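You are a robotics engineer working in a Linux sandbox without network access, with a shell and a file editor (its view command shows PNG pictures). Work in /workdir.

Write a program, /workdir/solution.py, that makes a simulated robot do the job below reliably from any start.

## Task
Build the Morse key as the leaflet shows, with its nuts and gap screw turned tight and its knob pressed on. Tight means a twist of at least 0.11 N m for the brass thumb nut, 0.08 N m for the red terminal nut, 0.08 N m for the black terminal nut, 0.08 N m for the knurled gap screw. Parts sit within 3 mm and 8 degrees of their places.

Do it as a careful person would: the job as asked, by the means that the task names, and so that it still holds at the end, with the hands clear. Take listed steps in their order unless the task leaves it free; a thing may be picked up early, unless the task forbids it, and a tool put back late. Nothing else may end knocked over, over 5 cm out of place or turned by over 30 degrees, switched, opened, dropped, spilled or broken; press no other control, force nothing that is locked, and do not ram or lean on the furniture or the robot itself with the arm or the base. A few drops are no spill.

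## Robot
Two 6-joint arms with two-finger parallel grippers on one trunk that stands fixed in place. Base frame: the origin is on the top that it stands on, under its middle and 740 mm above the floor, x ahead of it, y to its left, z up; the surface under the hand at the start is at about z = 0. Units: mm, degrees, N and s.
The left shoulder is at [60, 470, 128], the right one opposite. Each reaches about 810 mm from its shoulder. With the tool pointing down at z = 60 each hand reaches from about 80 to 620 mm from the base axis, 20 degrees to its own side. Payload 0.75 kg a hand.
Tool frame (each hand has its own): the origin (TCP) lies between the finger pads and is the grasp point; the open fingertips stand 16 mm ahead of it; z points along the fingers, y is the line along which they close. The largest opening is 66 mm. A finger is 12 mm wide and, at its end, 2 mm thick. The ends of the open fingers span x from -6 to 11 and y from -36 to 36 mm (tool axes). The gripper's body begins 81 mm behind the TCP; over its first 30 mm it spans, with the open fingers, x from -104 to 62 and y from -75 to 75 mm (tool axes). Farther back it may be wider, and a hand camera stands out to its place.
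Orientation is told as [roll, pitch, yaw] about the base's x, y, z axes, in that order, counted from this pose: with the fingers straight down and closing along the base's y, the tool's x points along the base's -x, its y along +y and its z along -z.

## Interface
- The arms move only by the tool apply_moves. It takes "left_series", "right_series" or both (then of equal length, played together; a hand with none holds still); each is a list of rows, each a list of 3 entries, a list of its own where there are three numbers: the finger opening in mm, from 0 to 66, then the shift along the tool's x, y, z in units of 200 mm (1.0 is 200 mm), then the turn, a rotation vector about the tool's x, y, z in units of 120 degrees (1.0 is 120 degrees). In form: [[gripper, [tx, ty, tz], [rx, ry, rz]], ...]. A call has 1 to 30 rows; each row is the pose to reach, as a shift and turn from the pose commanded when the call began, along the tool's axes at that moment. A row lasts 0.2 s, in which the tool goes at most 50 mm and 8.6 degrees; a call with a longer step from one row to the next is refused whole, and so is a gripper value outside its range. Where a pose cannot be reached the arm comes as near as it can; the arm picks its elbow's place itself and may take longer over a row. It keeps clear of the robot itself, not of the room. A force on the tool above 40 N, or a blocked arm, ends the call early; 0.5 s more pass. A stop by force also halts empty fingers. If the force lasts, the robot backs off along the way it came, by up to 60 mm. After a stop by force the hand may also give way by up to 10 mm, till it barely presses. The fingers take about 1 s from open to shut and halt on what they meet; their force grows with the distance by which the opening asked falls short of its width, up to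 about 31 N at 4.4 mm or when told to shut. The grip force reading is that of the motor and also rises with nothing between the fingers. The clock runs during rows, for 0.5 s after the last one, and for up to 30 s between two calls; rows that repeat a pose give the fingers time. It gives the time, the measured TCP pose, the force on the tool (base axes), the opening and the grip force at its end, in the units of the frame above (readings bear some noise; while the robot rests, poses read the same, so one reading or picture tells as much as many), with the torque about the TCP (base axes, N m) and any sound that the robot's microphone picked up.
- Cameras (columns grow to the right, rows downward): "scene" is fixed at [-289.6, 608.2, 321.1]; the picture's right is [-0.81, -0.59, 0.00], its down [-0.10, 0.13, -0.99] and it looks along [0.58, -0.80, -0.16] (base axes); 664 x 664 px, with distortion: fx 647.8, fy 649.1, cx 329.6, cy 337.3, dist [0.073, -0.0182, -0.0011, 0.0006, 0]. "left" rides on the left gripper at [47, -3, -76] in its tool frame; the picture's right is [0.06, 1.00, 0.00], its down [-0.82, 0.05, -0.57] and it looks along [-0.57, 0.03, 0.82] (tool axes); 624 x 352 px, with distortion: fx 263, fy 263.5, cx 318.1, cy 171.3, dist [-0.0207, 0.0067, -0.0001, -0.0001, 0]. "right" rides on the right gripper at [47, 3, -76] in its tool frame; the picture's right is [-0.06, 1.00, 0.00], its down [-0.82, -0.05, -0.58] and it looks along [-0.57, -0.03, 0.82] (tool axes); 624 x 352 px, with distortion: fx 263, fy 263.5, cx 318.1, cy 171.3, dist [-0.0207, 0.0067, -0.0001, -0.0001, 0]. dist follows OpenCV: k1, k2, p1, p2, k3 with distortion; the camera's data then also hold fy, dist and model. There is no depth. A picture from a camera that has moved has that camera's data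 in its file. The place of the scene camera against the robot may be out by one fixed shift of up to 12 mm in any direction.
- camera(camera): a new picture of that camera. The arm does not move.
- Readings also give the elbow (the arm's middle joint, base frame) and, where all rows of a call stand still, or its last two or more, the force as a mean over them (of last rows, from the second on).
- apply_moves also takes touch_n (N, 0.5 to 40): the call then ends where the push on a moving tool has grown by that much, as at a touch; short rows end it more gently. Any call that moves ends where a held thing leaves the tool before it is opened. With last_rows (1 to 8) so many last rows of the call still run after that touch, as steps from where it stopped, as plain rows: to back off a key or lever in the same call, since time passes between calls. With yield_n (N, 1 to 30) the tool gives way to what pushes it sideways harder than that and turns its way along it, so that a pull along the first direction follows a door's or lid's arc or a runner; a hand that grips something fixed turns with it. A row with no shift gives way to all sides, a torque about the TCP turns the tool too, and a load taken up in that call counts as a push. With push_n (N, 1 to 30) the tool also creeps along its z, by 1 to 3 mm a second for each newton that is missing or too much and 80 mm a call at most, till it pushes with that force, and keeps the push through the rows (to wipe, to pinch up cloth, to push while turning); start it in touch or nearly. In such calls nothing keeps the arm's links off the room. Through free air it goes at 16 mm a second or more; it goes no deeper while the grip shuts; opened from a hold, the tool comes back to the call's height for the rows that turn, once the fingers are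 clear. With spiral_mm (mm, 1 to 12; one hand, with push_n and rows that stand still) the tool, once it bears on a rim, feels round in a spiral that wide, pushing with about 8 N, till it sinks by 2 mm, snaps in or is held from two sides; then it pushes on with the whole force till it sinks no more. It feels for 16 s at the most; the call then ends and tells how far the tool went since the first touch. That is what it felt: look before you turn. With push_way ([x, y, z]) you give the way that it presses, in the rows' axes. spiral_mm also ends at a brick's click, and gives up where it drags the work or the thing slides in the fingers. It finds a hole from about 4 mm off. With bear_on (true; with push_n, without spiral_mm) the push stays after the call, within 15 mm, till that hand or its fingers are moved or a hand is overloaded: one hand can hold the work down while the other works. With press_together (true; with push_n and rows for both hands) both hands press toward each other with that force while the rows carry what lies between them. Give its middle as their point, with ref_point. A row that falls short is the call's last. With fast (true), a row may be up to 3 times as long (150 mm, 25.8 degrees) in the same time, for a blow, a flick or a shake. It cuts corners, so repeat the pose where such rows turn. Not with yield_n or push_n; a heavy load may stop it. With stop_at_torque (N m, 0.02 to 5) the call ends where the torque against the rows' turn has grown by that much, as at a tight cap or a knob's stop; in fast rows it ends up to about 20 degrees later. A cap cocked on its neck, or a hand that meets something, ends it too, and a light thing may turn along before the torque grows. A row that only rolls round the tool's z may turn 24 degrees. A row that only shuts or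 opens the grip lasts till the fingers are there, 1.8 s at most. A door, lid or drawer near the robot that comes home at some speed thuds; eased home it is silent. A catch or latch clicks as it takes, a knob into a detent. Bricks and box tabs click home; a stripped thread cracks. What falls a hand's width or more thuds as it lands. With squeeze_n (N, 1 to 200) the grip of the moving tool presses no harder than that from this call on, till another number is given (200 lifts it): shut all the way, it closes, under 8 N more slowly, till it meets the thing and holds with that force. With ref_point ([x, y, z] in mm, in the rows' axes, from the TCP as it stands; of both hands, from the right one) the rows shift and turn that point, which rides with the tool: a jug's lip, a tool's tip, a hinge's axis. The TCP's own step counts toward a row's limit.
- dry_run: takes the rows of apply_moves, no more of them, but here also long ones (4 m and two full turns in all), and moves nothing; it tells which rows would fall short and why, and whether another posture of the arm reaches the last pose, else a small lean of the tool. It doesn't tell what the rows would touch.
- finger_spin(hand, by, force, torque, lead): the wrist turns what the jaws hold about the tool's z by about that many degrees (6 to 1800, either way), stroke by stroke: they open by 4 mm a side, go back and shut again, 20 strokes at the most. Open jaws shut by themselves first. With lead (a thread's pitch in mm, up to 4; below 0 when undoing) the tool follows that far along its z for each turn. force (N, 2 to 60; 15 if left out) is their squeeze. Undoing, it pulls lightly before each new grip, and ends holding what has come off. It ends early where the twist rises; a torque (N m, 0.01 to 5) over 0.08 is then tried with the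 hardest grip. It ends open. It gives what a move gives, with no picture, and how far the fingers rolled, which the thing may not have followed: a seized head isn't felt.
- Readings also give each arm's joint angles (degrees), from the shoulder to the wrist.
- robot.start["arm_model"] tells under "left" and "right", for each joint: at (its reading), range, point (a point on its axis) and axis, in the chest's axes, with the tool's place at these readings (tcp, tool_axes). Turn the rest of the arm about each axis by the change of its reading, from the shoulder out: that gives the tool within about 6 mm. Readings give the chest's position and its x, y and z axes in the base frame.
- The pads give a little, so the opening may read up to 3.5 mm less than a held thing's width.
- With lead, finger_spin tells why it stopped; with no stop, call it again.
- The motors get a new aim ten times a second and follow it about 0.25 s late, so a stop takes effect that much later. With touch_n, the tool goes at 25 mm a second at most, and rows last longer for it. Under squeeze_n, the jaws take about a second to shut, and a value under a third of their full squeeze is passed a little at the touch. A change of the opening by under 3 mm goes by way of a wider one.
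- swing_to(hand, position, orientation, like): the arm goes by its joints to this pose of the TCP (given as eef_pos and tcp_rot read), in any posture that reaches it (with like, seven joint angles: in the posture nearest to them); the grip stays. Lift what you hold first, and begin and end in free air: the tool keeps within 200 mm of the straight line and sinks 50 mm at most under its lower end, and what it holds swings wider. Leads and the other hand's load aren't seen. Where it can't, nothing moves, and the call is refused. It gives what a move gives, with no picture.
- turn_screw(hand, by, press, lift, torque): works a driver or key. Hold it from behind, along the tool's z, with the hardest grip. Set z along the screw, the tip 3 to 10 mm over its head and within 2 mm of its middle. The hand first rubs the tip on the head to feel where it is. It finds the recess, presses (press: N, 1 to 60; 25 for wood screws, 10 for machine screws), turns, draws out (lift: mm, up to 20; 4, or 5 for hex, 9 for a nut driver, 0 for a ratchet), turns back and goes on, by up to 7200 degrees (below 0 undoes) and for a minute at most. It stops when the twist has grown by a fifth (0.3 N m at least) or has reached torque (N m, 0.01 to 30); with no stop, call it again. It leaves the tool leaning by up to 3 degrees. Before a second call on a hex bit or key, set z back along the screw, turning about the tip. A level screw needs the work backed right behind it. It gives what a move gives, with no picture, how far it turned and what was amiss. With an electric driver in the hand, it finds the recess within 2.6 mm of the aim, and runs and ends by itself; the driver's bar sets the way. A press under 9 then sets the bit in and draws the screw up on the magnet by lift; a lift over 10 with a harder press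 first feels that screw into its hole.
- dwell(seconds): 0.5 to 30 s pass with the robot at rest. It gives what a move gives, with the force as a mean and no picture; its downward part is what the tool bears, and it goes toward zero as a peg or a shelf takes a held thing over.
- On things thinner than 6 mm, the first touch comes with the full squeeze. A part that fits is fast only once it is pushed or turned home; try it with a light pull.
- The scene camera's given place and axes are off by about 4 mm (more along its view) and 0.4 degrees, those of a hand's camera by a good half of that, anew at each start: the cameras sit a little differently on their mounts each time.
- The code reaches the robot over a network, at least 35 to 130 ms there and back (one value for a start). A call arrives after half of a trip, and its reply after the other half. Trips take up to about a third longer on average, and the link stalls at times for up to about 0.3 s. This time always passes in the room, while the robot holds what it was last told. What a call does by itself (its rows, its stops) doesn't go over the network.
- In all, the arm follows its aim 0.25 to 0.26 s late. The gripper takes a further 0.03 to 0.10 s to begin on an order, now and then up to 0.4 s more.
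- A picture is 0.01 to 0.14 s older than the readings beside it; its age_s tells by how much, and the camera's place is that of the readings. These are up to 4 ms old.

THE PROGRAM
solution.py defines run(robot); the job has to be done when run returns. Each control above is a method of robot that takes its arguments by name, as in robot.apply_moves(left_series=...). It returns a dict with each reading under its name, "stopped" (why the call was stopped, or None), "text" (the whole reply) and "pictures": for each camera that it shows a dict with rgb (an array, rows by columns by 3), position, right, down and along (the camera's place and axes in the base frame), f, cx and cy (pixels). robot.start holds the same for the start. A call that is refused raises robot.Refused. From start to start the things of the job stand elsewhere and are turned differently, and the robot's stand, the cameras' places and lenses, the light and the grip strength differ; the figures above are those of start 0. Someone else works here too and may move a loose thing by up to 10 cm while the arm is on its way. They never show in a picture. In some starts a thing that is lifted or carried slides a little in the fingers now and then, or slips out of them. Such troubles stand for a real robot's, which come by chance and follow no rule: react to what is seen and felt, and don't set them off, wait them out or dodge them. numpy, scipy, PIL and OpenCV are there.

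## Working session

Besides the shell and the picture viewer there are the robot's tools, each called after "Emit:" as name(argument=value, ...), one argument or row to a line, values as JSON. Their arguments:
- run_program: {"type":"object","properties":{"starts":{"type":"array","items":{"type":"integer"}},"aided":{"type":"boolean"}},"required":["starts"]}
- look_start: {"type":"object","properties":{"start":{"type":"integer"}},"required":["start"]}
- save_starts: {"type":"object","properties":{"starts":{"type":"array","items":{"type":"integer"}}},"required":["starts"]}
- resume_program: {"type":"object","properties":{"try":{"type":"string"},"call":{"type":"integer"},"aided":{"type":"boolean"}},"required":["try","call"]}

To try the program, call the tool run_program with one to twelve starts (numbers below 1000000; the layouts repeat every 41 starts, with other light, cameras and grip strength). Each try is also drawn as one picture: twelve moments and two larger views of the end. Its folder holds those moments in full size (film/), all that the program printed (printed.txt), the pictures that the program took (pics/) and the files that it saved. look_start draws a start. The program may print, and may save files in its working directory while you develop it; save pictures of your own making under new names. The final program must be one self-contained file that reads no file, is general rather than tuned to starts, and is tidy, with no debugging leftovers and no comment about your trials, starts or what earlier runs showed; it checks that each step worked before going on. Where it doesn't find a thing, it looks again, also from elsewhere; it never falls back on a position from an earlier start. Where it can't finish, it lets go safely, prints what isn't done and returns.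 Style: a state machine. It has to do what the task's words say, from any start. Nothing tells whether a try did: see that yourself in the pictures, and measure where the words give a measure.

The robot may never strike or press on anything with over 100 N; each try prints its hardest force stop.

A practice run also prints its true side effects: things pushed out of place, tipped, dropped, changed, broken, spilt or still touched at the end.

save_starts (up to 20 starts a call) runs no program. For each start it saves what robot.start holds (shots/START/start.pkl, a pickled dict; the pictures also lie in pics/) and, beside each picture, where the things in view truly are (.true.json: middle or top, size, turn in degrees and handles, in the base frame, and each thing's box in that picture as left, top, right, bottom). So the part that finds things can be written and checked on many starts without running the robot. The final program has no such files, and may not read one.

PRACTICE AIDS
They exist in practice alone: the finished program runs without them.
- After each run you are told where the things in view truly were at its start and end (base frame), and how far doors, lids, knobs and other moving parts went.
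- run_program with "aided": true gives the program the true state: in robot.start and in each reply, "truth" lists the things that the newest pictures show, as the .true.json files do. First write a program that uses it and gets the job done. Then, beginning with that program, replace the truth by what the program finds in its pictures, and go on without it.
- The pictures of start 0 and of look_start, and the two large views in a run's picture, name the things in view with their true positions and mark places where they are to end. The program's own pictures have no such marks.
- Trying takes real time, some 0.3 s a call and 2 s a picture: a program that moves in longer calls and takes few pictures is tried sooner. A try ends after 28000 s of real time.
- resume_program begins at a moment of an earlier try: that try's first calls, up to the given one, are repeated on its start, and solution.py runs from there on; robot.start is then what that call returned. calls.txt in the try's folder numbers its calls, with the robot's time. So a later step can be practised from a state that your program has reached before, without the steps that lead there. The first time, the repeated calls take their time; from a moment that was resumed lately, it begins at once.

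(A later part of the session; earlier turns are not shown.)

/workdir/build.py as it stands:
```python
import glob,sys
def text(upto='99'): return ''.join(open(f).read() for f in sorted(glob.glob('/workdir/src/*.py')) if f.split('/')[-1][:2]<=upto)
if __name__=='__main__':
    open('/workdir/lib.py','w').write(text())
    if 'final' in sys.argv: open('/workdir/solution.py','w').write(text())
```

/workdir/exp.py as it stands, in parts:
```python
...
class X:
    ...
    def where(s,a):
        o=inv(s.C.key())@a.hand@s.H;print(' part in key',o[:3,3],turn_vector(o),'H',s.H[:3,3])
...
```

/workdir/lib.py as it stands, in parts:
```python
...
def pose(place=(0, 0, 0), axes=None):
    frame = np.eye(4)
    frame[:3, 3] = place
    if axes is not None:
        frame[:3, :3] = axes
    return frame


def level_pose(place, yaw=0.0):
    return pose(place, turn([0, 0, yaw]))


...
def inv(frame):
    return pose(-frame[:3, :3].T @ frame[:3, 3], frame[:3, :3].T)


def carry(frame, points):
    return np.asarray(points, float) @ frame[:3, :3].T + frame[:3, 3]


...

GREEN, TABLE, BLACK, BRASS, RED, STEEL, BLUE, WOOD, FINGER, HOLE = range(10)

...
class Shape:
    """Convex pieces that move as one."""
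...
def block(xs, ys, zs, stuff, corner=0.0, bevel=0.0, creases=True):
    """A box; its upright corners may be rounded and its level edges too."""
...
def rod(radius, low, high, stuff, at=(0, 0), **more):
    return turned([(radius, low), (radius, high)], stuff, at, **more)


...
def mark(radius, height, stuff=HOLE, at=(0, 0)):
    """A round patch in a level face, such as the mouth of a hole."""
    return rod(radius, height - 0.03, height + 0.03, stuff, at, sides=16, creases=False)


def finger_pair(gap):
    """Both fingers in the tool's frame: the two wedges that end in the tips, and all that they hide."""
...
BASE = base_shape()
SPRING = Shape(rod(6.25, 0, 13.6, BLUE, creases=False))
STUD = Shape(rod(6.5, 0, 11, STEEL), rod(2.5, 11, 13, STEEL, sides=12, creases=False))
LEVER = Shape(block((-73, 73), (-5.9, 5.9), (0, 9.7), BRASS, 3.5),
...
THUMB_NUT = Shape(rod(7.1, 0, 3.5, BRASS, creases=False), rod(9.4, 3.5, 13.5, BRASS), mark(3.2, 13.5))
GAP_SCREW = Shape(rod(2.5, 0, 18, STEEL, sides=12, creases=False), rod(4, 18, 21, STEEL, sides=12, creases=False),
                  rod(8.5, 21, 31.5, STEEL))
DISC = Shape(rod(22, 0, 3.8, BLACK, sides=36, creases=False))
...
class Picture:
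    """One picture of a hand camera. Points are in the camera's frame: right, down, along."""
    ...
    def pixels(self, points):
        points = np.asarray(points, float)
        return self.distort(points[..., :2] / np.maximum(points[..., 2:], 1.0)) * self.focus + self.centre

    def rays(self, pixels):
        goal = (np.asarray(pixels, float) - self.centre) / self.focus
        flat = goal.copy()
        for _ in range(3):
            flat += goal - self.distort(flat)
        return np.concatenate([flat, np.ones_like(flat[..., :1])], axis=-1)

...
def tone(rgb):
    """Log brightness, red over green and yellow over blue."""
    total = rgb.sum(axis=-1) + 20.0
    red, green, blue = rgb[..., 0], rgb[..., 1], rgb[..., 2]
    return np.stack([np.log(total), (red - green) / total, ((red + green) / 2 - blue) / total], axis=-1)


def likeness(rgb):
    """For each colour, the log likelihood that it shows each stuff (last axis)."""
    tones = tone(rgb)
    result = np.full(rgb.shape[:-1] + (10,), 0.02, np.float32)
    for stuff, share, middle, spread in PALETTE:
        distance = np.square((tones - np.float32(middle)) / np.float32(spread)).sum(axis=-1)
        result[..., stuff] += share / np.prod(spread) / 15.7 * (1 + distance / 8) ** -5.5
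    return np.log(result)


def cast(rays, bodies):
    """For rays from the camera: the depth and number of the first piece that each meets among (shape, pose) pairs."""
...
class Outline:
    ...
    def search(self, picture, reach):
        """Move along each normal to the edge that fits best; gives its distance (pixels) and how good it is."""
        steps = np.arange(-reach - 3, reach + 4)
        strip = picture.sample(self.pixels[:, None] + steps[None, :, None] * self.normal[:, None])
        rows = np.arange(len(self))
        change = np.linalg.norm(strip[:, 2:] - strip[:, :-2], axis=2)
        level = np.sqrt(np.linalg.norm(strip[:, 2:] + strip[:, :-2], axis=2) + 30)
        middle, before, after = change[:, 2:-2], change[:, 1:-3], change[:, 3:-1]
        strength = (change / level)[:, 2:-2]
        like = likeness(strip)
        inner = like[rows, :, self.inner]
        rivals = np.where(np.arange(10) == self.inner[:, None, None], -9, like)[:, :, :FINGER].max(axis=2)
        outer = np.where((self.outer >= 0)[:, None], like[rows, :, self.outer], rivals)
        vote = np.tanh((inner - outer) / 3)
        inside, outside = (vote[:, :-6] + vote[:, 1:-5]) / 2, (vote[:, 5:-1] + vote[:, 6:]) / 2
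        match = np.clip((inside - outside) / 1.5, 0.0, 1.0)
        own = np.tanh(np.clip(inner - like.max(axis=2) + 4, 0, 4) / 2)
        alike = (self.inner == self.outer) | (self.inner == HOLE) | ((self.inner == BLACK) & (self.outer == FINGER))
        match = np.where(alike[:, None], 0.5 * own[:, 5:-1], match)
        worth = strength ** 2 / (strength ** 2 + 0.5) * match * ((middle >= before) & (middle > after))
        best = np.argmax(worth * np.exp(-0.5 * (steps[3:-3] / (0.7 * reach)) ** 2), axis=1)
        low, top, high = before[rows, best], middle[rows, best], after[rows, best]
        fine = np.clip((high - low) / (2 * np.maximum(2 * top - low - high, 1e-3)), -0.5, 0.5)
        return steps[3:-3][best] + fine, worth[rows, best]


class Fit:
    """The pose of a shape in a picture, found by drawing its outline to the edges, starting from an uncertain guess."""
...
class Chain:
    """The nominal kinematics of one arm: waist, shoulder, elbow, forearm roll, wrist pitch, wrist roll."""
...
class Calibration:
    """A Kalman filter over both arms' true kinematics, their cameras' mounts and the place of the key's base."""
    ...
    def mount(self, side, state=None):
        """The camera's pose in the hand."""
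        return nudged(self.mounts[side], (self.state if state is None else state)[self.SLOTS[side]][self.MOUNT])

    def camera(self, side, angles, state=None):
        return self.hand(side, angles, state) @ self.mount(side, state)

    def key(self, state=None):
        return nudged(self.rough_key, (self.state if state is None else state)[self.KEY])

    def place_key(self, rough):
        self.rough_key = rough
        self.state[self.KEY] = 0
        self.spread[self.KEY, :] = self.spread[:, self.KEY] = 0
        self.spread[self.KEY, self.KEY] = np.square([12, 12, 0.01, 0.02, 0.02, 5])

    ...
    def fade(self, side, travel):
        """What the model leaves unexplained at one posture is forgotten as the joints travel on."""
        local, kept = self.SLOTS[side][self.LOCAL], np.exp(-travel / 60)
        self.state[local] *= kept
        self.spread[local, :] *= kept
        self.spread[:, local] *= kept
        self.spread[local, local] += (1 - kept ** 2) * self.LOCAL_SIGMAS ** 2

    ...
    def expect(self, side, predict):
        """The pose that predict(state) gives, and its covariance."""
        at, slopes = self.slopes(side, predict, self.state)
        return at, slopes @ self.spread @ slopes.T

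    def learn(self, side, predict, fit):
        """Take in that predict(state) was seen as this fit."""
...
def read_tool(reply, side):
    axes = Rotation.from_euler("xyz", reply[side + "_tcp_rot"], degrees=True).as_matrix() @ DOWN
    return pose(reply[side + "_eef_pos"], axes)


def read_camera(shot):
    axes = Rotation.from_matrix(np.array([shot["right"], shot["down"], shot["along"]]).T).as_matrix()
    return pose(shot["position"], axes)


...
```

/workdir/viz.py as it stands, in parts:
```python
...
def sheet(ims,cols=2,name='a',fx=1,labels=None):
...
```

Emit:
run_program(
  starts=[3,6,13,14,18,26,36,37,38,40],
  aided=true,
)

```text
start 3: the program ran to its end; ended at 87 s after 80 calls; force stops 0; side effects: none; picture: runs/026_start3/film.png
truly, at the start (base frame, mm): contact stud middle [419.0, 44.0, 16.0], turned -164.0 degrees; coil spring middle [369.0, 161.0, 16.0], turned 97.0 degrees; key lever middle [484.0, -64.0, 32.0], turned -90.0 degrees; bearing bridge middle [419.0, 126.0, 22.0], turned -90.0 degrees; finger disc middle [444.0, -239.0, 21.0], turned -90.0 degrees; brass thumb nut middle [200.0, -40.0, 7.0], turned 34.0 degrees; brass thumb nut middle [547.0, 112.0, 9.0], turned -90.0 degrees; knurled gap screw middle [200.0, -269.0, 16.0], turned 172.0 degrees; key knob middle [250.0, -106.0, 23.0], turned 44.0 degrees; red terminal nut middle [118.0, -51.0, 9.0], turned -29.0 degrees; black terminal nut middle [432.0, -159.0, 18.0], turned 121.0 degrees; key base middle [349.0, -60.0, 43.0], turned -90.0 degrees; green work board middle [374.0, -64.0, 14.0], turned -90.0 degrees; morse key leaflet middle [663.0, -31.0, 133.0], turned -90.0 degrees; orange t-shirt middle [278.0, 398.0, 51.0]; green t-shirt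 middle [329.0, -518.0, 42.0]
truly, at the end (base frame, mm): contact stud middle [419.0, 44.0, 16.0], turned -164.0 degrees; coil spring middle [369.0, 161.0, 16.0], turned 97.0 degrees; key lever middle [484.0, -64.0, 32.0], turned -90.0 degrees; bearing bridge middle [419.0, 126.0, 22.0], turned -90.0 degrees; finger disc middle [444.0, -239.0, 21.0], turned -90.0 degrees; brass thumb nut middle [200.0, -40.0, 7.0], turned 34.0 degrees; brass thumb nut middle [547.0, 112.0, 9.0], turned -90.0 degrees; knurled gap screw middle [200.0, -269.0, 16.0], turned 172.0 degrees; key knob middle [250.0, -106.0, 23.0], turned 44.0 degrees; red terminal nut middle [118.0, -51.0, 9.0], turned -29.0 degrees; black terminal nut middle [432.0, -159.0, 18.0], turned 121.0 degrees; key base middle [349.0, -60.0, 43.0], turned -90.0 degrees; green work board middle [374.0, -64.0, 14.0], turned -90.0 degrees; morse key leaflet middle [663.0, -31.0, 133.0], turned -90.0 degrees; orange t-shirt middle [278.0, 398.0, 51.0]; folded blue t-shirt middle [582.0, 387.0, 29.0], turned -89.0 degrees
38 11

start 6: the program ran to its end; ended at 83 s after 80 calls; force stops 0; side effects: none; picture: runs/026_start6/film.png
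truly, at the start (base frame, mm): contact stud middle [434.0, 48.0, 16.0], turned 125.0 degrees; coil spring middle [263.0, -36.0, 16.0], turned 65.0 degrees; key lever middle [484.0, -64.0, 32.0], turned -90.0 degrees; bearing bridge middle [419.0, 126.0, 22.0], turned -90.0 degrees; finger disc middle [444.0, -239.0, 21.0], turned -90.0 degrees; brass thumb nut middle [258.0, -78.0, 16.0], turned 133.0 degrees; brass thumb nut middle [322.0, 91.0, 16.0], turned -153.0 degrees; knurled gap screw middle [254.0, -303.0, 25.0], turned 6.0 degrees; key knob middle [217.0, -255.0, 23.0], turned -150.0 degrees; red terminal nut middle [492.0, -210.0, 18.0], turned -67.0 degrees; black terminal nut middle [379.0, -369.0, 9.0], turned -179.0 degrees; key base middle [349.0, -60.0, 43.0], turned -90.0 degrees; green work board middle [374.0, -64.0, 14.0], turned -90.0 degrees; green t-shirt middle [329.0, -518.0, 42.0]; morse key leaflet middle [646.0, -75.0, 133.0], turned -90.0 degrees; orange t-shirt middle [278.0, 398.0, 51.0]
truly, at the end (base frame, mm): contact stud middle [434.0, 48.0, 16.0], turned 125.0 degrees; coil spring middle [263.0, -36.0, 16.0], turned 65.0 degrees; key lever middle [484.0, -64.0, 32.0], turned -90.0 degrees; bearing bridge middle [419.0, 126.0, 22.0], turned -90.0 degrees; finger disc middle [444.0, -239.0, 21.0], turned -90.0 degrees; brass thumb nut middle [279.0, -162.0, 16.0], turned 137.0 degrees; brass thumb nut middle [322.0, 91.0, 16.0], turned -153.0 degrees; knurled gap screw middle [254.0, -303.0, 25.0], turned 6.0 degrees; key knob middle [217.0, -255.0, 23.0], turned -150.0 degrees; red terminal nut middle [492.0, -210.0, 18.0], turned -67.0 degrees; black terminal nut middle [379.0, -369.0, 9.0], turned -179.0 degrees; morse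 key leaflet middle [646.0, -75.0, 133.0], turned -90.0 degrees; orange t-shirt middle [278.0, 398.0, 51.0]; green work board middle [374.0, -64.0, 14.0], turned -90.0 degrees; key base middle [349.0, -60.0, 43.0], turned -90.0 degrees; folded blue t-shirt middle [582.0, 387.0, 29.0], turned -89.0 degrees
38 12

start 13: the program ran to its end; ended at 78 s after 78 calls; force stops 0; side effects: none; picture: runs/026_start13/film.png
truly, at the start (base frame, mm): contact stud middle [548.0, -70.0, 6.0], turned -62.0 degrees; coil spring middle [393.0, 190.0, 16.0], turned 38.0 degrees; key lever middle [484.0, -64.0, 32.0], turned -90.0 degrees; bearing bridge middle [419.0, 126.0, 22.0], turned -90.0 degrees; finger disc middle [444.0, -239.0, 21.0], turned -90.0 degrees; brass thumb nut middle [436.0, 200.0, 16.0], turned -88.0 degrees; brass thumb nut middle [478.0, 92.0, 16.0], turned 83.0 degrees; knurled gap screw middle [446.0, -319.0, 25.0], turned 7.0 degrees; key knob middle [223.0, -245.0, 23.0], turned -104.0 degrees; red terminal nut middle [395.0, -333.0, 18.0], turned -176.0 degrees; black terminal nut middle [419.0, -106.0, 18.0], turned 116.0 degrees; key base middle [349.0, -60.0, 43.0], turned -90.0 degrees; green work board middle [374.0, -64.0, 14.0], turned -90.0 degrees; green t-shirt middle [328.0, -518.0, 42.0]; morse key leaflet middle [668.0, -38.0, 133.0], turned -91.0 degrees; orange t-shirt middle [278.0, 398.0, 51.0]
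truly, at the end (base frame, mm): contact stud middle [548.0, -70.0, 6.0], turned -62.0 degrees; key lever middle [484.0, -64.0, 32.0], turned -90.0 degrees; bearing bridge middle [419.0, 126.0, 22.0], turned -90.0 degrees; finger disc middle [444.0, -239.0, 21.0], turned -90.0 degrees; brass thumb nut middle [436.0, 200.0, 16.0], turned -88.0 degrees; brass thumb nut middle [478.0, 92.0, 16.0], turned 83.0 degrees; knurled gap screw middle [446.0, -319.0, 25.0], turned 7.0 degrees; key knob middle [223.0, -245.0, 23.0], turned -104.0 degrees; red terminal nut middle [395.0, -333.0, 18.0], turned -176.0 degrees; black terminal nut middle [419.0, -106.0, 18.0], turned 116.0 degrees; morse key leaflet middle [668.0, -38.0, 133.0], turned -91.0 degrees; green work board middle [374.0, -64.0, 14.0], turned -90.0 degrees; orange t-shirt middle [278.0, 398.0, 51.0]; key base middle [349.0, -60.0, 43.0], turned -90.0 degrees; folded blue t-shirt middle [583.0, 387.0, 29.0], turned -89.0 degrees; folded blue t-shirt middle [588.0, 393.0, 10.0], turned -91.0 degrees
37 11

start 14: the program ran to its end; ended at 83 s after 80 calls; force stops 0; side effects: none; picture: runs/026_start14/film.png
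truly, at the start (base frame, mm): contact stud middle [485.0, 184.0, 16.0], turned -12.0 degrees; coil spring middle [507.0, 90.0, 16.0], turned 143.0 degrees; key lever middle [484.0, -64.0, 32.0], turned -90.0 degrees; bearing bridge middle [419.0, 126.0, 22.0], turned -90.0 degrees; finger disc middle [444.0, -239.0, 21.0], turned -90.0 degrees; brass thumb nut middle [270.0, 238.0, 9.0], turned 6.0 degrees; brass thumb nut middle [390.0, 213.0, 16.0], turned 144.0 degrees; knurled gap screw middle [198.0, -267.0, 16.0], turned -94.0 degrees; key knob middle [135.0, 17.0, 14.0], turned -140.0 degrees; red terminal nut middle [124.0, -99.0, 9.0], turned 81.0 degrees; black terminal nut middle [274.0, -81.0, 18.0], turned 69.0 degrees; key base middle [349.0, -60.0, 43.0], turned -90.0 degrees; green work board middle [374.0, -64.0, 14.0], turned -90.0 degrees; orange t-shirt middle [278.0, 398.0, 51.0]; morse key leaflet middle [652.0, 12.0, 133.0], turned -91.0 degrees; folded blue t-shirt middle [582.0, 387.0, 29.0], turned -89.0 degrees
truly, at the end (base frame, mm): contact stud middle [485.0, 184.0, 16.0], turned -12.0 degrees; coil spring middle [507.0, 90.0, 16.0], turned 143.0 degrees; key lever middle [484.0, -64.0, 32.0], turned -90.0 degrees; bearing bridge middle [419.0, 126.0, 22.0], turned -90.0 degrees; finger disc middle [444.0, -239.0, 21.0], turned -90.0 degrees; brass thumb nut middle [270.0, 238.0, 9.0], turned 6.0 degrees; brass thumb nut middle [390.0, 213.0, 16.0], turned 144.0 degrees; knurled gap screw middle [198.0, -267.0, 16.0], turned -94.0 degrees; key knob middle [135.0, 17.0, 14.0], turned -140.0 degrees; red terminal nut middle [124.0, -99.0, 9.0], turned 81.0 degrees; black terminal nut middle [274.0, -81.0, 18.0], turned 69.0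 degrees; key base middle [349.0, -60.0, 43.0], turned -90.0 degrees; green work board middle [374.0, -64.0, 14.0], turned -90.0 degrees; morse key leaflet middle [652.0, 12.0, 133.0], turned -91.0 degrees; orange t-shirt middle [278.0, 398.0, 51.0]; folded blue t-shirt middle [582.0, 387.0, 29.0], turned -89.0 degrees
38 11

start 18: the program ran to its end; ended at 83 s after 82 calls; force stops 0; side effects: none; picture: runs/026_start18/film.png
truly, at the start (base frame, mm): contact stud middle [512.0, 155.0, 16.0], turned 142.0 degrees; coil spring middle [418.0, -134.0, 16.0], turned 161.0 degrees; key lever middle [484.0, -64.0, 32.0], turned -90.0 degrees; bearing bridge middle [419.0, 126.0, 22.0], turned -90.0 degrees; finger disc middle [444.0, -239.0, 21.0], turned -90.0 degrees; brass thumb nut middle [259.0, 97.0, 16.0], turned 165.0 degrees; brass thumb nut middle [492.0, 112.0, 16.0], turned 171.0 degrees; knurled gap screw middle [266.0, -175.0, 25.0], turned 23.0 degrees; key knob middle [407.0, -433.0, 12.0], turned 0.0 degrees; red terminal nut middle [193.0, -224.0, 8.0], turned 80.0 degrees; black terminal nut middle [345.0, -326.0, 18.0], turned 35.0 degrees; grey caddy middle [319.0, 688.0, 21.0], turned -90.0 degrees; orange t-shirt middle [278.0, 398.0, 51.0]; key base middle [349.0, -60.0, 43.0], turned -90.0 degrees; green work board middle [374.0, -64.0, 14.0], turned -90.0 degrees; folded blue t-shirt middle [583.0, 387.0, 29.0], turned -89.0 degrees
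truly, at the end (base frame, mm): contact stud middle [512.0, 155.0, 16.0], turned 142.0 degrees; coil spring middle [418.0, -134.0, 16.0], turned 161.0 degrees; key lever middle [484.0, -64.0, 32.0], turned -90.0 degrees; bearing bridge middle [419.0, 126.0, 22.0], turned -90.0 degrees; finger disc middle [444.0, -239.0, 21.0], turned -90.0 degrees; brass thumb nut middle [259.0, 97.0, 16.0], turned 165.0 degrees; brass thumb nut middle [492.0, 112.0, 16.0], turned 171.0 degrees; knurled gap screw middle [266.0, -175.0, 25.0], turned 23.0 degrees; red terminal nut middle [193.0, -224.0, 8.0], turned 80.0 degrees; black terminal nut middle [345.0, -326.0, 18.0], turned 35.0 degrees; key base middle [349.0, -60.0, 43.0], turned -90.0 degrees; green work board middle [374.0, -64.0, 14.0], turned -90.0 degrees; morse key leaflet middle [661.0, -2.0, 133.0], turned -89.0 degrees; orange t-shirt middle [278.0, 398.0, 51.0]; folded blue t-shirt middle [583.0, 387.0, 29.0], turned -89.0 degrees; folded blue t-shirt middle [588.0, 393.0, 10.0], turned -91.0 degrees
39 11

start 26: the program ran to its end; ended at 81 s after 80 calls; force stops 0; side effects: none; picture: runs/026_start26/film.png
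truly, at the start (base frame, mm): contact stud middle [367.0, 106.0, 16.0], turned 77.0 degrees; coil spring middle [338.0, 157.0, 16.0], turned -164.0 degrees; key lever middle [484.0, -64.0, 32.0], turned -90.0 degrees; bearing bridge middle [419.0, 126.0, 22.0], turned -90.0 degrees; finger disc middle [444.0, -239.0, 21.0], turned -90.0 degrees; brass thumb nut middle [244.0, 183.0, 16.0], turned -139.0 degrees; brass thumb nut middle [171.0, 113.0, 7.0], turned -108.0 degrees; knurled gap screw middle [183.0, 20.0, 16.0], turned -43.0 degrees; key knob middle [169.0, -333.0, 13.0], turned 1.0 degrees; red terminal nut middle [234.0, -9.0, 18.0], turned -148.0 degrees; black terminal nut middle [525.0, -251.0, 18.0], turned -158.0 degrees; key base middle [349.0, -60.0, 43.0], turned -90.0 degrees; green work board middle [374.0, -64.0, 14.0], turned -90.0 degrees; morse key leaflet middle [652.0, -31.0, 133.0], turned -90.0 degrees; orange t-shirt middle [278.0, 398.0, 51.0]; green t-shirt middle [329.0, -518.0, 42.0]
truly, at the end (base frame, mm): contact stud middle [367.0, 106.0, 16.0], turned 77.0 degrees; coil spring middle [338.0, 157.0, 16.0], turned -164.0 degrees; key lever middle [484.0, -64.0, 32.0], turned -90.0 degrees; bearing bridge middle [419.0, 126.0, 22.0], turned -90.0 degrees; finger disc middle [444.0, -239.0, 21.0], turned -90.0 degrees; brass thumb nut middle [244.0, 183.0, 16.0], turned -139.0 degrees; brass thumb nut middle [171.0, 113.0, 7.0], turned -108.0 degrees; knurled gap screw middle [183.0, 20.0, 16.0], turned -43.0 degrees; key knob middle [169.0, -333.0, 13.0], turned 1.0 degrees; red terminal nut middle [234.0, -9.0, 18.0], turned -148.0 degrees; black terminal nut middle [525.0, -251.0, 18.0], turned -158.0 degrees; orange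 t-shirt middle [278.0, 398.0, 51.0]; morse key leaflet middle [652.0, -31.0, 133.0], turned -90.0 degrees; green work board middle [374.0, -64.0, 14.0], turned -90.0 degrees; key base middle [349.0, -60.0, 43.0], turned -90.0 degrees; folded blue t-shirt middle [582.0, 387.0, 29.0], turned -89.0 degrees
38 11

start 36: the program ran to its end; ended at 88 s after 81 calls; force stops 0; side effects: none; picture: runs/026_start36/film.png
truly, at the start (base frame, mm): contact stud middle [294.0, 208.0, 16.0], turned 93.0 degrees; coil spring middle [204.0, 226.0, 7.0], turned 7.0 degrees; key lever middle [484.0, -64.0, 32.0], turned -90.0 degrees; bearing bridge middle [419.0, 126.0, 22.0], turned -90.0 degrees; finger disc middle [444.0, -239.0, 21.0], turned -90.0 degrees; brass thumb nut middle [333.0, 220.0, 16.0], turned 141.0 degrees; brass thumb nut middle [266.0, -53.0, 16.0], turned 100.0 degrees; knurled gap screw middle [482.0, -325.0, 25.0], turned 95.0 degrees; key knob middle [125.0, -204.0, 14.0], turned -179.0 degrees; red terminal nut middle [219.0, -263.0, 18.0], turned -109.0 degrees; black terminal nut middle [279.0, -369.0, 8.0], turned 179.0 degrees; key base middle [349.0, -60.0, 43.0], turned -90.0 degrees; green work board middle [374.0, -64.0, 14.0], turned -90.0 degrees; green t-shirt middle [328.0, -518.0, 42.0]; morse key leaflet middle [657.0, -57.0, 133.0], turned -88.0 degrees; orange t-shirt middle [278.0, 398.0, 51.0]
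truly, at the end (base frame, mm): contact stud middle [294.0, 208.0, 16.0], turned 93.0 degrees; coil spring middle [204.0, 226.0, 7.0], turned 7.0 degrees; key lever middle [484.0, -64.0, 32.0], turned -90.0 degrees; bearing bridge middle [419.0, 126.0, 22.0], turned -90.0 degrees; finger disc middle [444.0, -239.0, 21.0], turned -90.0 degrees; brass thumb nut middle [333.0, 220.0, 16.0], turned 141.0 degrees; brass thumb nut middle [266.0, -53.0, 16.0], turned 100.0 degrees; knurled gap screw middle [482.0, -325.0, 25.0], turned 95.0 degrees; key knob middle [125.0, -204.0, 14.0], turned -179.0 degrees; red terminal nut middle [219.0, -263.0, 18.0], turned -109.0 degrees; black terminal nut middle [279.0, -369.0, 8.0], turned 179.0 degrees; green work board middle [374.0, -64.0, 14.0], turned -90.0 degrees; key base middle [349.0, -60.0, 43.0], turned -90.0 degrees; morse key leaflet middle [657.0, -57.0, 133.0], turned -88.0 degrees; orange t-shirt middle [278.0, 398.0, 51.0]; folded blue t-shirt middle [583.0, 387.0, 29.0], turned -89.0 degrees
38 11

start 37: the program ran to its end; ended at 85 s after 80 calls; force stops 0; side effects: none; picture: runs/026_start37/film.png
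truly, at the start (base frame, mm): contact stud middle [452.0, 187.0, 16.0], turned -158.0 degrees; coil spring middle [198.0, 193.0, 7.0], turned 65.0 degrees; key lever middle [484.0, -64.0, 32.0], turned -90.0 degrees; bearing bridge middle [419.0, 126.0, 22.0], turned -90.0 degrees; finger disc middle [444.0, -239.0, 21.0], turned -90.0 degrees; brass thumb nut middle [272.0, -23.0, 16.0], turned 17.0 degrees; brass thumb nut middle [343.0, 235.0, 9.0], turned 52.0 degrees; knurled gap screw middle [200.0, -228.0, 16.0], turned 144.0 degrees; key knob middle [272.0, -102.0, 23.0], turned 19.0 degrees; red terminal nut middle [292.0, -307.0, 18.0], turned 69.0 degrees; black terminal nut middle [229.0, -57.0, 18.0], turned -110.0 degrees; key base middle [349.0, -60.0, 43.0], turned -90.0 degrees; orange t-shirt middle [278.0, 398.0, 51.0]; green work board middle [374.0, -64.0, 14.0], turned -90.0 degrees; morse key leaflet middle [658.0, -17.0, 133.0], turned -90.0 degrees; folded blue t-shirt middle [583.0, 387.0, 29.0], turned -89.0 degrees
truly, at the end (base frame, mm): contact stud middle [452.0, 187.0, 16.0], turned -158.0 degrees; coil spring middle [198.0, 193.0, 7.0], turned 65.0 degrees; key lever middle [484.0, -64.0, 32.0], turned -90.0 degrees; bearing bridge middle [419.0, 126.0, 22.0], turned -90.0 degrees; finger disc middle [444.0, -239.0, 21.0], turned -90.0 degrees; brass thumb nut middle [272.0, -23.0, 16.0], turned 17.0 degrees; brass thumb nut middle [343.0, 235.0, 9.0], turned 52.0 degrees; knurled gap screw middle [200.0, -228.0, 16.0], turned 144.0 degrees; key knob middle [244.0, -147.0, 23.0], turned 24.0 degrees; red terminal nut middle [292.0, -307.0, 18.0], turned 69.0 degrees; black terminal nut middle [229.0, -57.0, 18.0], turned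 -110.0 degrees; key base middle [349.0, -60.0, 43.0], turned -90.0 degrees; green work board middle [374.0, -64.0, 14.0], turned -90.0 degrees; morse key leaflet middle [658.0, -17.0, 133.0], turned -90.0 degrees; orange t-shirt middle [278.0, 398.0, 51.0]; folded blue t-shirt middle [583.0, 387.0, 29.0], turned -89.0 degrees
38 12

start 38: the program ran to its end; ended at 80 s after 80 calls; force stops 0; side effects: none; picture: runs/026_start38/film.png
truly, at the start (base frame, mm): coil spring middle [195.0, -7.0, 7.0], turned -166.0 degrees; key lever middle [484.0, -64.0, 32.0], turned -90.0 degrees; bearing bridge middle [419.0, 126.0, 22.0], turned -90.0 degrees; finger disc middle [444.0, -239.0, 21.0], turned -90.0 degrees; brass thumb nut middle [417.0, 190.0, 16.0], turned -12.0 degrees; brass thumb nut middle [469.0, 63.0, 16.0], turned -104.0 degrees; knurled gap screw middle [276.0, -73.0, 25.0], turned -118.0 degrees; key knob middle [198.0, -240.0, 14.0], turned 78.0 degrees; red terminal nut middle [370.0, -368.0, 9.0], turned -3.0 degrees; black terminal nut middle [276.0, -347.0, 18.0], turned -149.0 degrees; orange t-shirt middle [278.0, 398.0, 51.0]; green t-shirt middle [329.0, -518.0, 42.0]; folded blue t-shirt middle [582.0, 387.0, 29.0], turned -89.0 degrees; folded blue t-shirt middle [588.0, 394.0, 10.0], turned -91.0 degrees; grey caddy middle [319.0, 688.0, 21.0], turned -90.0 degrees; key base middle [349.0, -60.0, 43.0], turned -90.0 degrees
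truly, at the end (base frame, mm): coil spring middle [195.0, -7.0, 7.0], turned -166.0 degrees; key lever middle [484.0, -64.0, 32.0], turned -90.0 degrees; bearing bridge middle [419.0, 126.0, 22.0], turned -90.0 degrees; finger disc middle [444.0, -239.0, 21.0], turned -90.0 degrees; brass thumb nut middle [469.0, 63.0, 16.0], turned -104.0 degrees; knurled gap screw middle [276.0, -73.0, 25.0], turned -118.0 degrees; key knob middle [198.0, -240.0, 14.0], turned 78.0 degrees; red terminal nut middle [370.0, -368.0, 9.0], turned -3.0 degrees; black terminal nut middle [276.0, -347.0, 18.0], turned -149.0 degrees; key base middle [349.0, -60.0, 43.0], turned -90.0 degrees; green work board middle [374.0, -64.0, 14.0], turned -90.0 degrees; morse key leaflet middle [665.0, -61.0, 133.0], turned -92.0 degrees; orange t-shirt middle [278.0, 398.0, 51.0]; folded blue t-shirt middle [582.0, 387.0, 29.0], turned -89.0 degrees; folded blue t-shirt middle [588.0, 394.0, 10.0], turned -91.0 degrees; grey caddy middle [319.0, 688.0, 21.0], turned -90.0 degrees
38 11

start 40: the program ran to its end; ended at 77 s after 80 calls; force stops 0; side effects: none; picture: runs/026_start40/film.png
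truly, at the start (base frame, mm): contact stud middle [282.0, 168.0, 16.0], turned -107.0 degrees; coil spring middle [270.0, -151.0, 16.0], turned -122.0 degrees; key lever middle [484.0, -64.0, 32.0], turned -90.0 degrees; bearing bridge middle [419.0, 126.0, 22.0], turned -90.0 degrees; finger disc middle [444.0, -239.0, 21.0], turned -90.0 degrees; brass thumb nut middle [304.0, 81.0, 16.0], turned 57.0 degrees; brass thumb nut middle [380.0, 125.0, 16.0], turned -69.0 degrees; knurled gap screw middle [432.0, -156.0, 25.0], turned -29.0 degrees; key knob middle [197.0, -351.0, 14.0], turned 170.0 degrees; red terminal nut middle [246.0, -78.0, 18.0], turned -97.0 degrees; black terminal nut middle [189.0, -284.0, 8.0], turned -104.0 degrees; key base middle [349.0, -60.0, 43.0], turned -90.0 degrees; green work board middle [374.0, -64.0, 14.0], turned -90.0 degrees; green t-shirt middle [328.0, -518.0, 42.0]; morse key leaflet middle [661.0, -92.0, 133.0], turned -91.0 degrees; orange t-shirt middle [278.0, 398.0, 51.0]
truly, at the end (base frame, mm): contact stud middle [282.0, 168.0, 16.0], turned -107.0 degrees; coil spring middle [270.0, -151.0, 16.0], turned -122.0 degrees; key lever middle [484.0, -64.0, 32.0], turned -90.0 degrees; bearing bridge middle [419.0, 126.0, 22.0], turned -90.0 degrees; finger disc middle [444.0, -239.0, 21.0], turned -90.0 degrees; brass thumb nut middle [304.0, 81.0, 16.0], turned 57.0 degrees; brass thumb nut middle [380.0, 125.0, 16.0], turned -69.0 degrees; knurled gap screw middle [432.0, -156.0, 25.0], turned -29.0 degrees; key knob middle [197.0, -351.0, 14.0], turned 170.0 degrees; red terminal nut middle [246.0, -78.0, 18.0], turned -97.0 degrees; black terminal nut middle [189.0, -284.0, 8.0], turned -104.0 degrees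; key base middle [349.0, -60.0, 43.0], turned -90.0 degrees; green work board middle [374.0, -64.0, 14.0], turned -90.0 degrees; morse key leaflet middle [661.0, -92.0, 133.0], turned -91.0 degrees; orange t-shirt middle [278.0, 398.0, 51.0]; folded blue t-shirt middle [583.0, 387.0, 29.0], turned -89.0 degrees
38 11
```

```bash
cd /workdir; cat > off.py <<'E'
"offline data: calibrated views"
from lib import *
import pickle,glob,viz,os
np.set_printoptions(precision=2,suppress=True,linewidth=170)
KINDS=dict(stud='STUD',spring='SPRING',thumb='THUMB_NUT',gap='GAP_SCREW',knob='KNOB',red='RED_NUT',black='BLACK_NUT',disc='DISC',lever='LEVER',bridge='BRIDGE')
def kind(t): return [k for k in KINDS if k in t['name']][0]
def raw():
    for f in sorted(glob.glob('/workdir/runs/02[56]_*/data.pkl'),key=lambda f:int(f.split('start')[1].split('/')[0])):
        D=pickle.load(open(f,'rb'));D['n']=int(f.split('start')[1].split('/')[0]);yield D
def green(rgb):
    c=rgb[::3,::3].reshape(-1,3).astype(float);t=tone(c)
    return c[(t[:,1]<-.05)&(t[:,1]>-.17)&(t[:,0]>5.0)&(np.abs(t[:,2]-.04)<.06)]
def calibrate(D):
    st=D['start'];ch={k:Chain(st,k) for k in('left','right')}
    C=Calibration(ch,{k:inv(read_tool(st,k))@read_camera(st['pictures'][k]) for k in ch});C.place_key(level_pose((349,-60,9),-90));C.spread[C.KEY,C.KEY]*=1e-4
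    for k in ch:
        V=[v for v in D['views'] if v['side']==k];bal=np.array([84,110,90])/np.median(np.vstack([green(v['shot']['rgb']) for v in V if v['tag']=='base']),0);last=None
        for v in [v for v in V if v['tag']=='base']+[v for v in V if v['tag']!='base']:
            v['bal']=bal;P=Picture(v['shot'],bal);q=v['angles'];C.fade(k,0 if last is None else np.abs(q-last).sum());last=q
            w,ro=finger_pair(v['gap']);pr=lambda x:inv(C.mount(k,x));at,S=C.expect(k,pr)
            if v['tag']=='base':
                f=Fit(P,w,at,S,[(ro,at)],lambda p:p[:,2]>-22)
                if f.quality>.35: C.learn(k,pr,f);at=pr(C.state)
            pr=lambda x:inv(C.camera(k,q,x))@C.key(x);b,S=C.expect(k,pr);f=Fit(P,BASE,b,S,[(w,at),(ro,at)]);v['bq']=(f.quality,f.length)
            if f.quality>.35 and f.length>200: C.learn(k,pr,f)
            v['cam']=C.camera(k,q);v['tool']=at
    D['C']=C
def load():
    if not os.path.exists('/workdir/off.pkl'):
        A=list(raw())
        for D in A: calibrate(D);D.pop('C')
        pickle.dump(A,open('/workdir/off.pkl','wb'))
    return pickle.load(open('/workdir/off.pkl','rb'))
def crop(P,cam,c,mm=24,n=100,outs=(),lines=()):
    p=carry(inv(cam),c);u=P.pixels(p);r=mm*263/p[2];s=n/2/r;M=np.array([[s,0,n/2-s*u[0]],[0,s,n/2-s*u[1]]])
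    im=np.clip(cv2.warpAffine(P.rgb,M,(n,n),flags=cv2.INTER_CUBIC),0,255).astype(np.uint8)
    for o in outs:
        for q in o.pixels: 
            x,y=np.round(M@[*q,1]).astype(int)
            if 0<=x<n and 0<=y<n: im[y,x]=(255,0,255)
    return im
E
python3 - <<'E'
from off import *
A=load();ims=[];L=[]
for want in ('stud','gap'):
  for tag in('high','low','near'):
    for D in A:
        V=[v for v in D['views'] if v['tag'][0]==tag and kind(v['tag'][1])==want]
        if not V: ims.append(np.zeros((124,124,3),np.uint8));L.append('');continue
        v=V[0];ims.append(crop(Picture(v['shot'],v['bal']),v['cam'],v['tag'][1]['centre'],20 if want=='stud' else 24,124));L.append(D['n'])
viz.sheet(ims,12,labels=L)
for D in A: print(D['n'],[v['bal'] for v in D['views'] if v['tag']=='base'][::3],np.array([v['bq'][0] for v in D['views'] if v['tag']=='base']))
E
```

```text
0 [array([0.91, 0.92, 0.96]), array([0.89, 0.91, 0.93])] [0.64 0.59 0.73 0.6  0.63 0.69]
1 [array([0.92, 0.93, 0.97]), array([1.  , 1.03, 1.1 ])] [0.61 0.63 0.75 0.57 0.58 0.65]
3 [array([0.95, 0.94, 0.91]), array([1.14, 1.12, 1.1 ])] [0.68 0.64 0.74 0.59 0.53 0.69]
6 [array([1.01, 0.98, 0.96]), array([1.06, 1.01, 0.97])] [0.58 0.6  0.69 0.62 0.62 0.71]
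13 [array([1.14, 1.11, 1.07]), array([1.12, 1.07, 1.  ])] [0.61 0.6  0.73 0.63 0.57 0.7 ]
14 [array([0.97, 0.96, 0.98]), array([0.97, 1.01, 1.06])] [0.64 0.59 0.75 0.58 0.57 0.64]
18 [array([1.12, 1.09, 1.08]), array([1.17, 1.16, 1.14])] [0.59 0.6  0.72 0.59 0.59 0.69]
26 [array([1.17, 1.17, 1.18]), array([1.02, 1.03, 1.03])] [0.62 0.59 0.73 0.62 0.61 0.74]
36 [array([0.95, 0.98, 1.03]), array([1.11, 1.1 , 1.12])] [0.65 0.58 0.67 0.64 0.53 0.67]
37 [array([1.04, 1.07, 1.1 ]), array([1.01, 1.11, 1.18])] [0.54 0.52 0.67 0.55 0.53 0.62]
38 [array([0.97, 0.9 , 0.89]), array([1.04, 1.04, 1.08])] [0.56 0.57 0.74 0.61 0.6  0.6 ]
40 [array([1.06, 1.08, 1.1 ]), array([1.  , 0.99, 0.95])] [0.61 0.59 0.72 0.67 0.57 0.67]
```

View /workdir/pics/a.png

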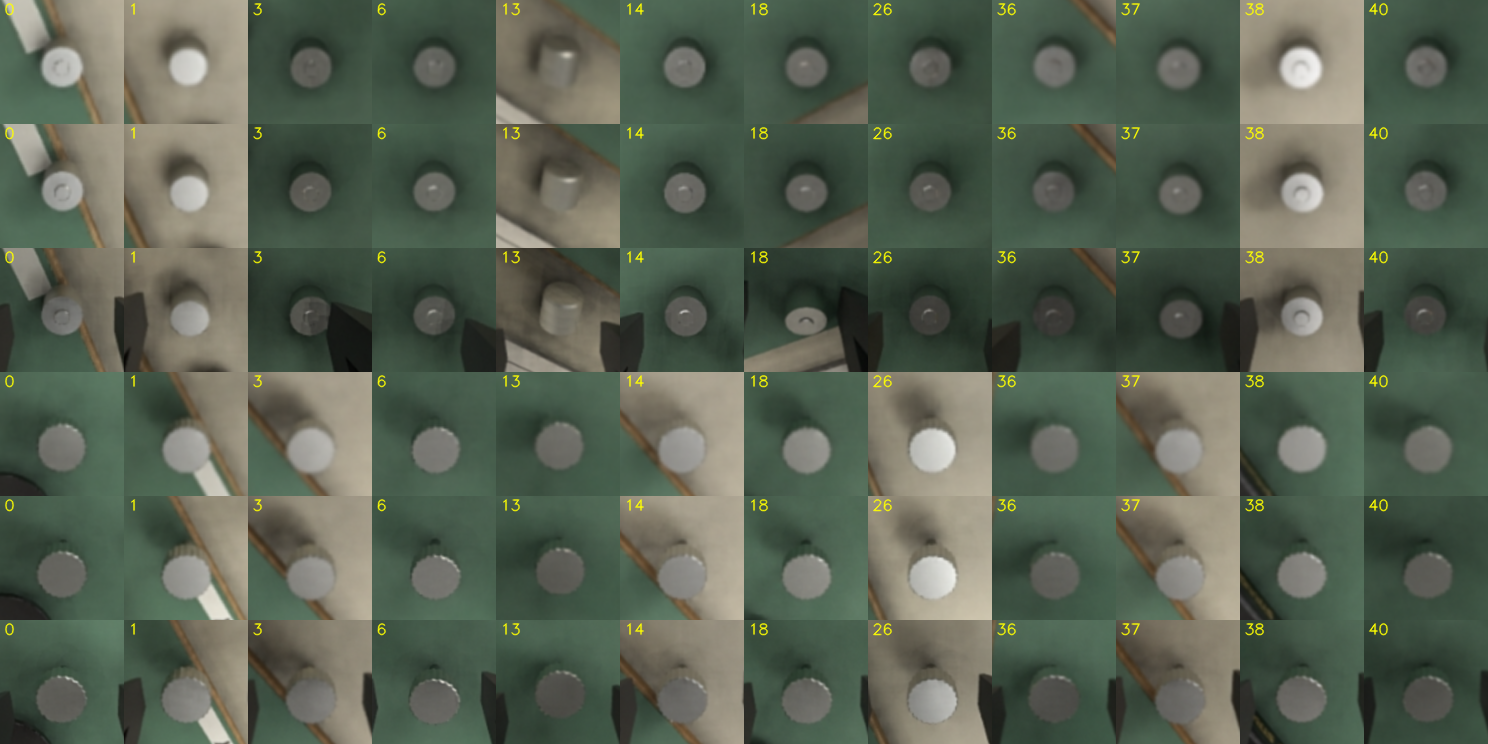

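```bash
cd /workdir; python3 - <<'E'
from off import *
A=load();ims=[];L=[]
for D in A:
    for v in D['views']:
        if isinstance(v['tag'],tuple) and v['tag'][1]['tilt']>5 and kind(v['tag'][1])!='stud':
            ims.append(crop(Picture(v['shot'],v['bal']),v['cam'],v['tag'][1]['centre'],22,124));L.append(f"{D['n']} {v['tag'][1]['tilt']}")
while len(ims)%12: ims.append(ims[0]*0);L.append('')
for want in ('black','red','thumb','spring','knob'):
    for i,D in enumerate(A):
        V=[v for v in D['views'] if v['tag'][0]==('high','near')[i%2] and kind(v['tag'][1])==want]
        v=V[0];ims.append(crop(Picture(v['shot'],v['bal']),v['cam'],v['tag'][1]['centre'],22,124));L.append(D['n'])
viz.sheet(ims,12,labels=L)
E
```

```text
(no output)
```

View /workdir/pics/a.png

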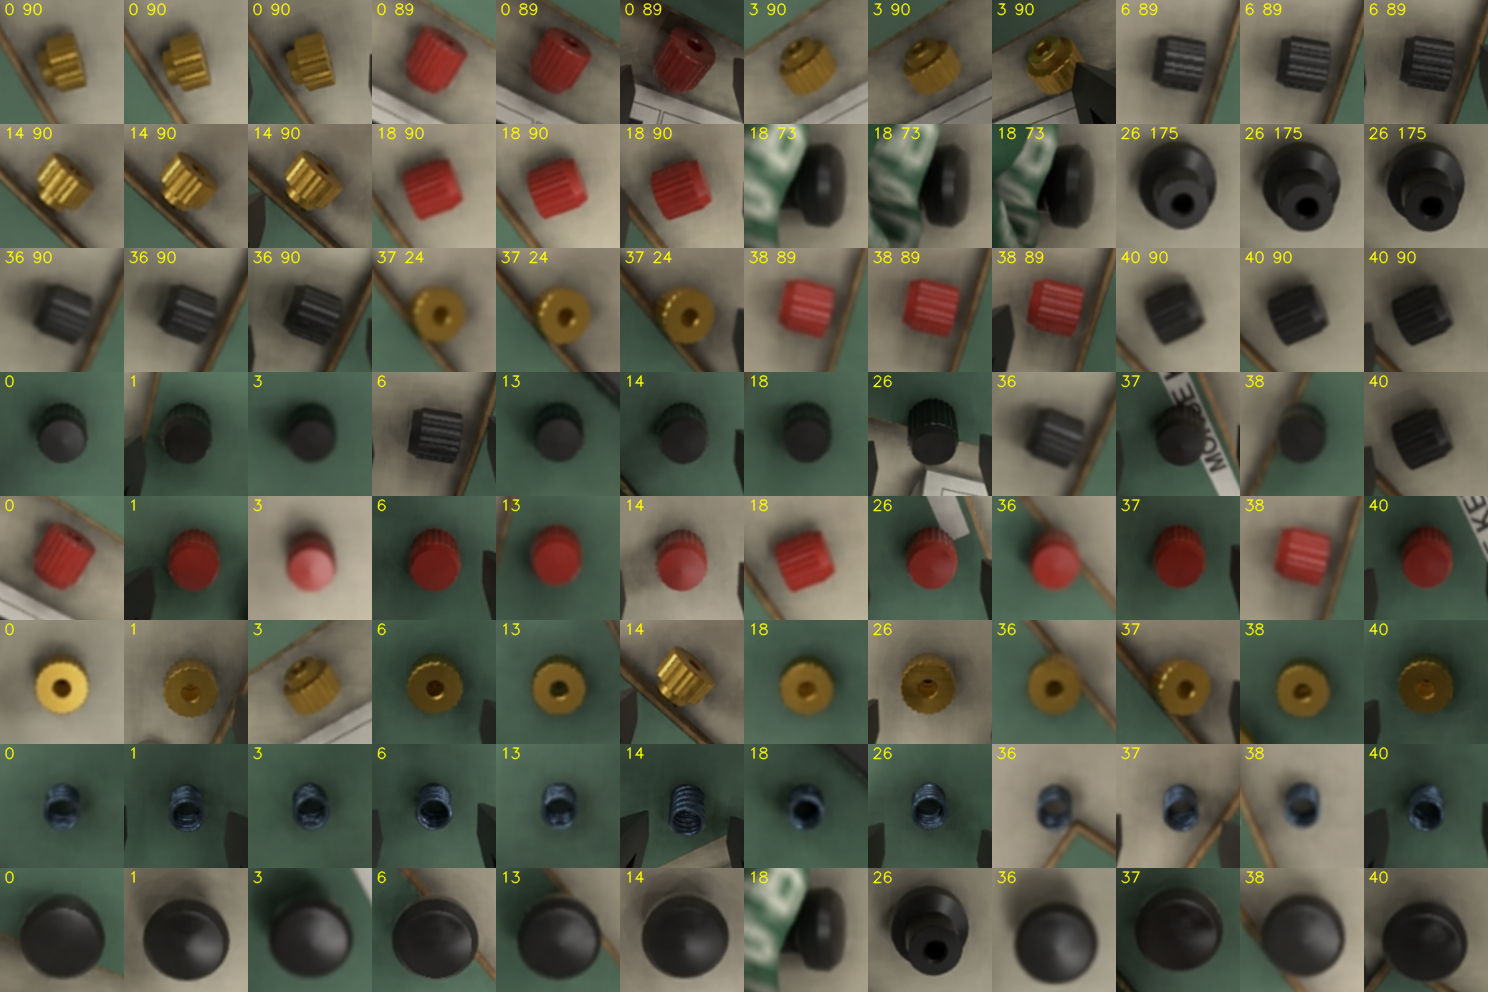

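```bash
cd /workdir; python3 - <<'E'
s=open('src/20_shapes.py').read()
s=s.replace("GREEN, TABLE, BLACK, BRASS, RED, STEEL, BLUE, WOOD, FINGER, HOLE = range(10)","GREEN, TABLE, BLACK, BRASS, RED, STEEL, BLUE, WOOD, FINGER, HOLE, MIRROR = range(11)")
open('src/20_shapes.py','w').write(s)
s=open('src/25_models.py').read()
s=s.replace("STUD = Shape(rod(6.5, 0, 11, STEEL), rod(2.5, 11, 13, STEEL, sides=12, creases=False))","STUD = Shape(rod(6.5, 0, 11, MIRROR, creases=False), rod(2.5, 11, 13, STEEL, sides=12, creases=False),\n             mark(6.5, 11, STEEL), mark(6.5, 0, STEEL))")
s=s.replace("""GAP_SCREW = Shape(rod(2.5, 0, 18, STEEL, sides=12, creases=False), rod(4, 18, 21, STEEL, sides=12, creases=False),
                  rod(8.5, 21, 31.5, STEEL))""","""GAP_SCREW = Shape(rod(2.5, 0, 18, MIRROR, sides=12, creases=False), rod(4, 18, 21, MIRROR, sides=12, creases=False),
                  rod(8.5, 21, 31.5, MIRROR, creases=False), mark(8.5, 31.5, STEEL))""")
open('src/25_models.py','w').write(s)
s=open('src/20_shapes.py').read()
s=s.replace("stuff, at, sides=16, creases=False)","stuff, at, sides=24, creases=False)")
open('src/20_shapes.py','w').write(s)
s=open('src/30_sight.py').read()
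s=s.replace("(10,), 0.02","(MIRROR + 1,), 0.02").replace("np.arange(10) ==","np.arange(MIRROR + 1) ==")
open('src/30_sight.py','w').write(s)
s=open('off.py').read()
s=s.replace("for v in V if v['tag']=='base']),0)","for v in V if v['tag']=='survey']),0)")
open('off.py','w').write(s)
E
python3 build.py; rm off.pkl; cat > pal.py <<'E'
from off import *
import lib
A=load();rng=np.random.default_rng(0);S={k:[] for k in range(11)}
KEY=level_pose((349,-60,9),-90)
BOARD=Shape(block((-284,284),(-154,154),(0,9),GREEN));RIM=Shape(block((-295,295),(-165,165),(0,8.9),HOLE),block((-70,60),(-160,-135),(0,9.2),HOLE))
TAB=Shape(block((110,555),(-385,270),(-1,0),TABLE))
WOODS=Shape(rod(12,9,30,HOLE,(329,-215)),rod(6,9,25,HOLE,(264,126)),block((460,510),(-115,-15),(9,19),HOLE),block((400,440),(95,160),(9,18),HOLE))
for D in A:
    for v in D['views']:
        P=Picture(v['shot'],v['bal']);ic=inv(v['cam']);B=[(BASE,ic@KEY),(BOARD,ic@level_pose((374,-64,0),-90)),(RIM,ic@level_pose((374,-64,0),-90)),(TAB,ic),(WOODS,ic)]+[(s,v['tool']) for s in finger_pair(v['gap'])]
        T=v['truth']['things'] if isinstance(v['truth'],dict) else v['truth']
        for t in T:
            if 'morse' in t['name'] or not any(k in t['name'] for k in KINDS): continue
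            c=t['centre']
            if t['tilt']>3: B.append((Shape(rod(20,0,30,HOLE)),ic@pose((c[0],c[1],0))))
            else: B.append((getattr(lib,KINDS[kind(t)]),ic@level_pose((c[0],c[1],t['foot_top_z'][0]),t['yaw'])))
        st=np.concatenate([s.stuff for s,_ in B]);own=np.concatenate([np.full(len(s.stuff),i) for i,(s,_) in enumerate(B)])
        g=np.stack(np.meshgrid(np.arange(0,624,2),np.arange(0,200,2)),-1);d,p=zip(*[cast(P.rays(r),B) for r in np.array_split(g.reshape(-1,2),8)]);d=np.concatenate(d);p=np.concatenate(p)
        lab=np.where(d<1e8,st[p],-1).reshape(g.shape[:2]);ow=own[p].reshape(lab.shape);rgb=P.rgb[0:200:2,::2]
        for k in (GREEN,TABLE,BLACK,BRASS,RED,STEEL,BLUE,FINGER):
            m=cv2.erode((lab==k).astype(np.uint8),np.ones((3,3)))>0
            if k in(GREEN,TABLE):
                near=cv2.dilate((ow>6).astype(np.uint8),np.ones((15,15)))>0;parts=[m&near,m&~near]
            else: parts=[m&(ow==o) for o in np.unique(ow[m])]
            for mm in parts:
                c=rgb[mm];S[k].append(c[rng.permutation(len(c))[:30]])
pickle.dump({k:np.vstack(v) for k,v in S.items() if v},open('pal.pkl','wb'))
E
time python3 pal.py; cat > t.py <<'E'
from off import *
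S=pickle.load(open('pal.pkl','rb'));cols={GREEN:(0,255,0),TABLE:(255,255,160),BLACK:(110,110,110),BRASS:(255,170,0),RED:(255,0,0),STEEL:(255,255,255),BLUE:(60,110,255)}
ims=[]
for ax,rx,ry in(((1,2),(-.3,.6),(-.25,.45)),((0,1),(3.8,6.8),(-.2,.15)),((0,2),(3.8,6.8),(-.1,.12))):
    im=np.zeros((500,500,3),np.uint8)
    for k,c in cols.items():
        t=tone(S[k][np.random.permutation(len(S[k]))[:5000]]);x=((t[:,ax[0]]-rx[0])/(rx[1]-rx[0])*499).clip(0,499).astype(int);y=499-((t[:,ax[1]]-ry[0])/(ry[1]-ry[0])*499).clip(0,499).astype(int);im[y,x]=c
    ims.append(im)
viz.sheet(ims,3)
for k in S: print(k,len(S[k]),np.percentile(tone(S[k]),[5,50,95],axis=0).T.round(3).tolist())
E
python3 t.py
```

```text
0 26607 [[5.254, 5.671, 5.88], [-0.092, -0.084, -0.074], [0.019, 0.023, 0.027]]
1 20220 [[5.5, 6.205, 6.436], [0.012, 0.017, 0.023], [0.04, 0.049, 0.058]]
2 16409 [[4.269, 4.961, 5.756], [-0.08, 0.006, 0.021], [0.001, 0.014, 0.044]]
3 21634 [[4.369, 5.554, 6.177], [-0.001, 0.104, 0.132], [0.168, 0.267, 0.316]]
4 3500 [[4.835, 5.549, 6.023], [0.164, 0.34, 0.428], [0.093, 0.206, 0.259]]
5 5601 [[5.379, 5.95, 6.602], [-0.006, 0.003, 0.016], [-0.002, 0.018, 0.1]]
6 2660 [[4.264, 5.092, 5.671], [-0.1, -0.065, -0.017], [-0.11, -0.076, 0.013]]
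8 27120 [[4.178, 4.716, 5.21], [-0.022, 0.002, 0.025], [0.013, 0.032, 0.052]]
real	1m54.952s
user	3m26.439s
sys	0m19.011s
```

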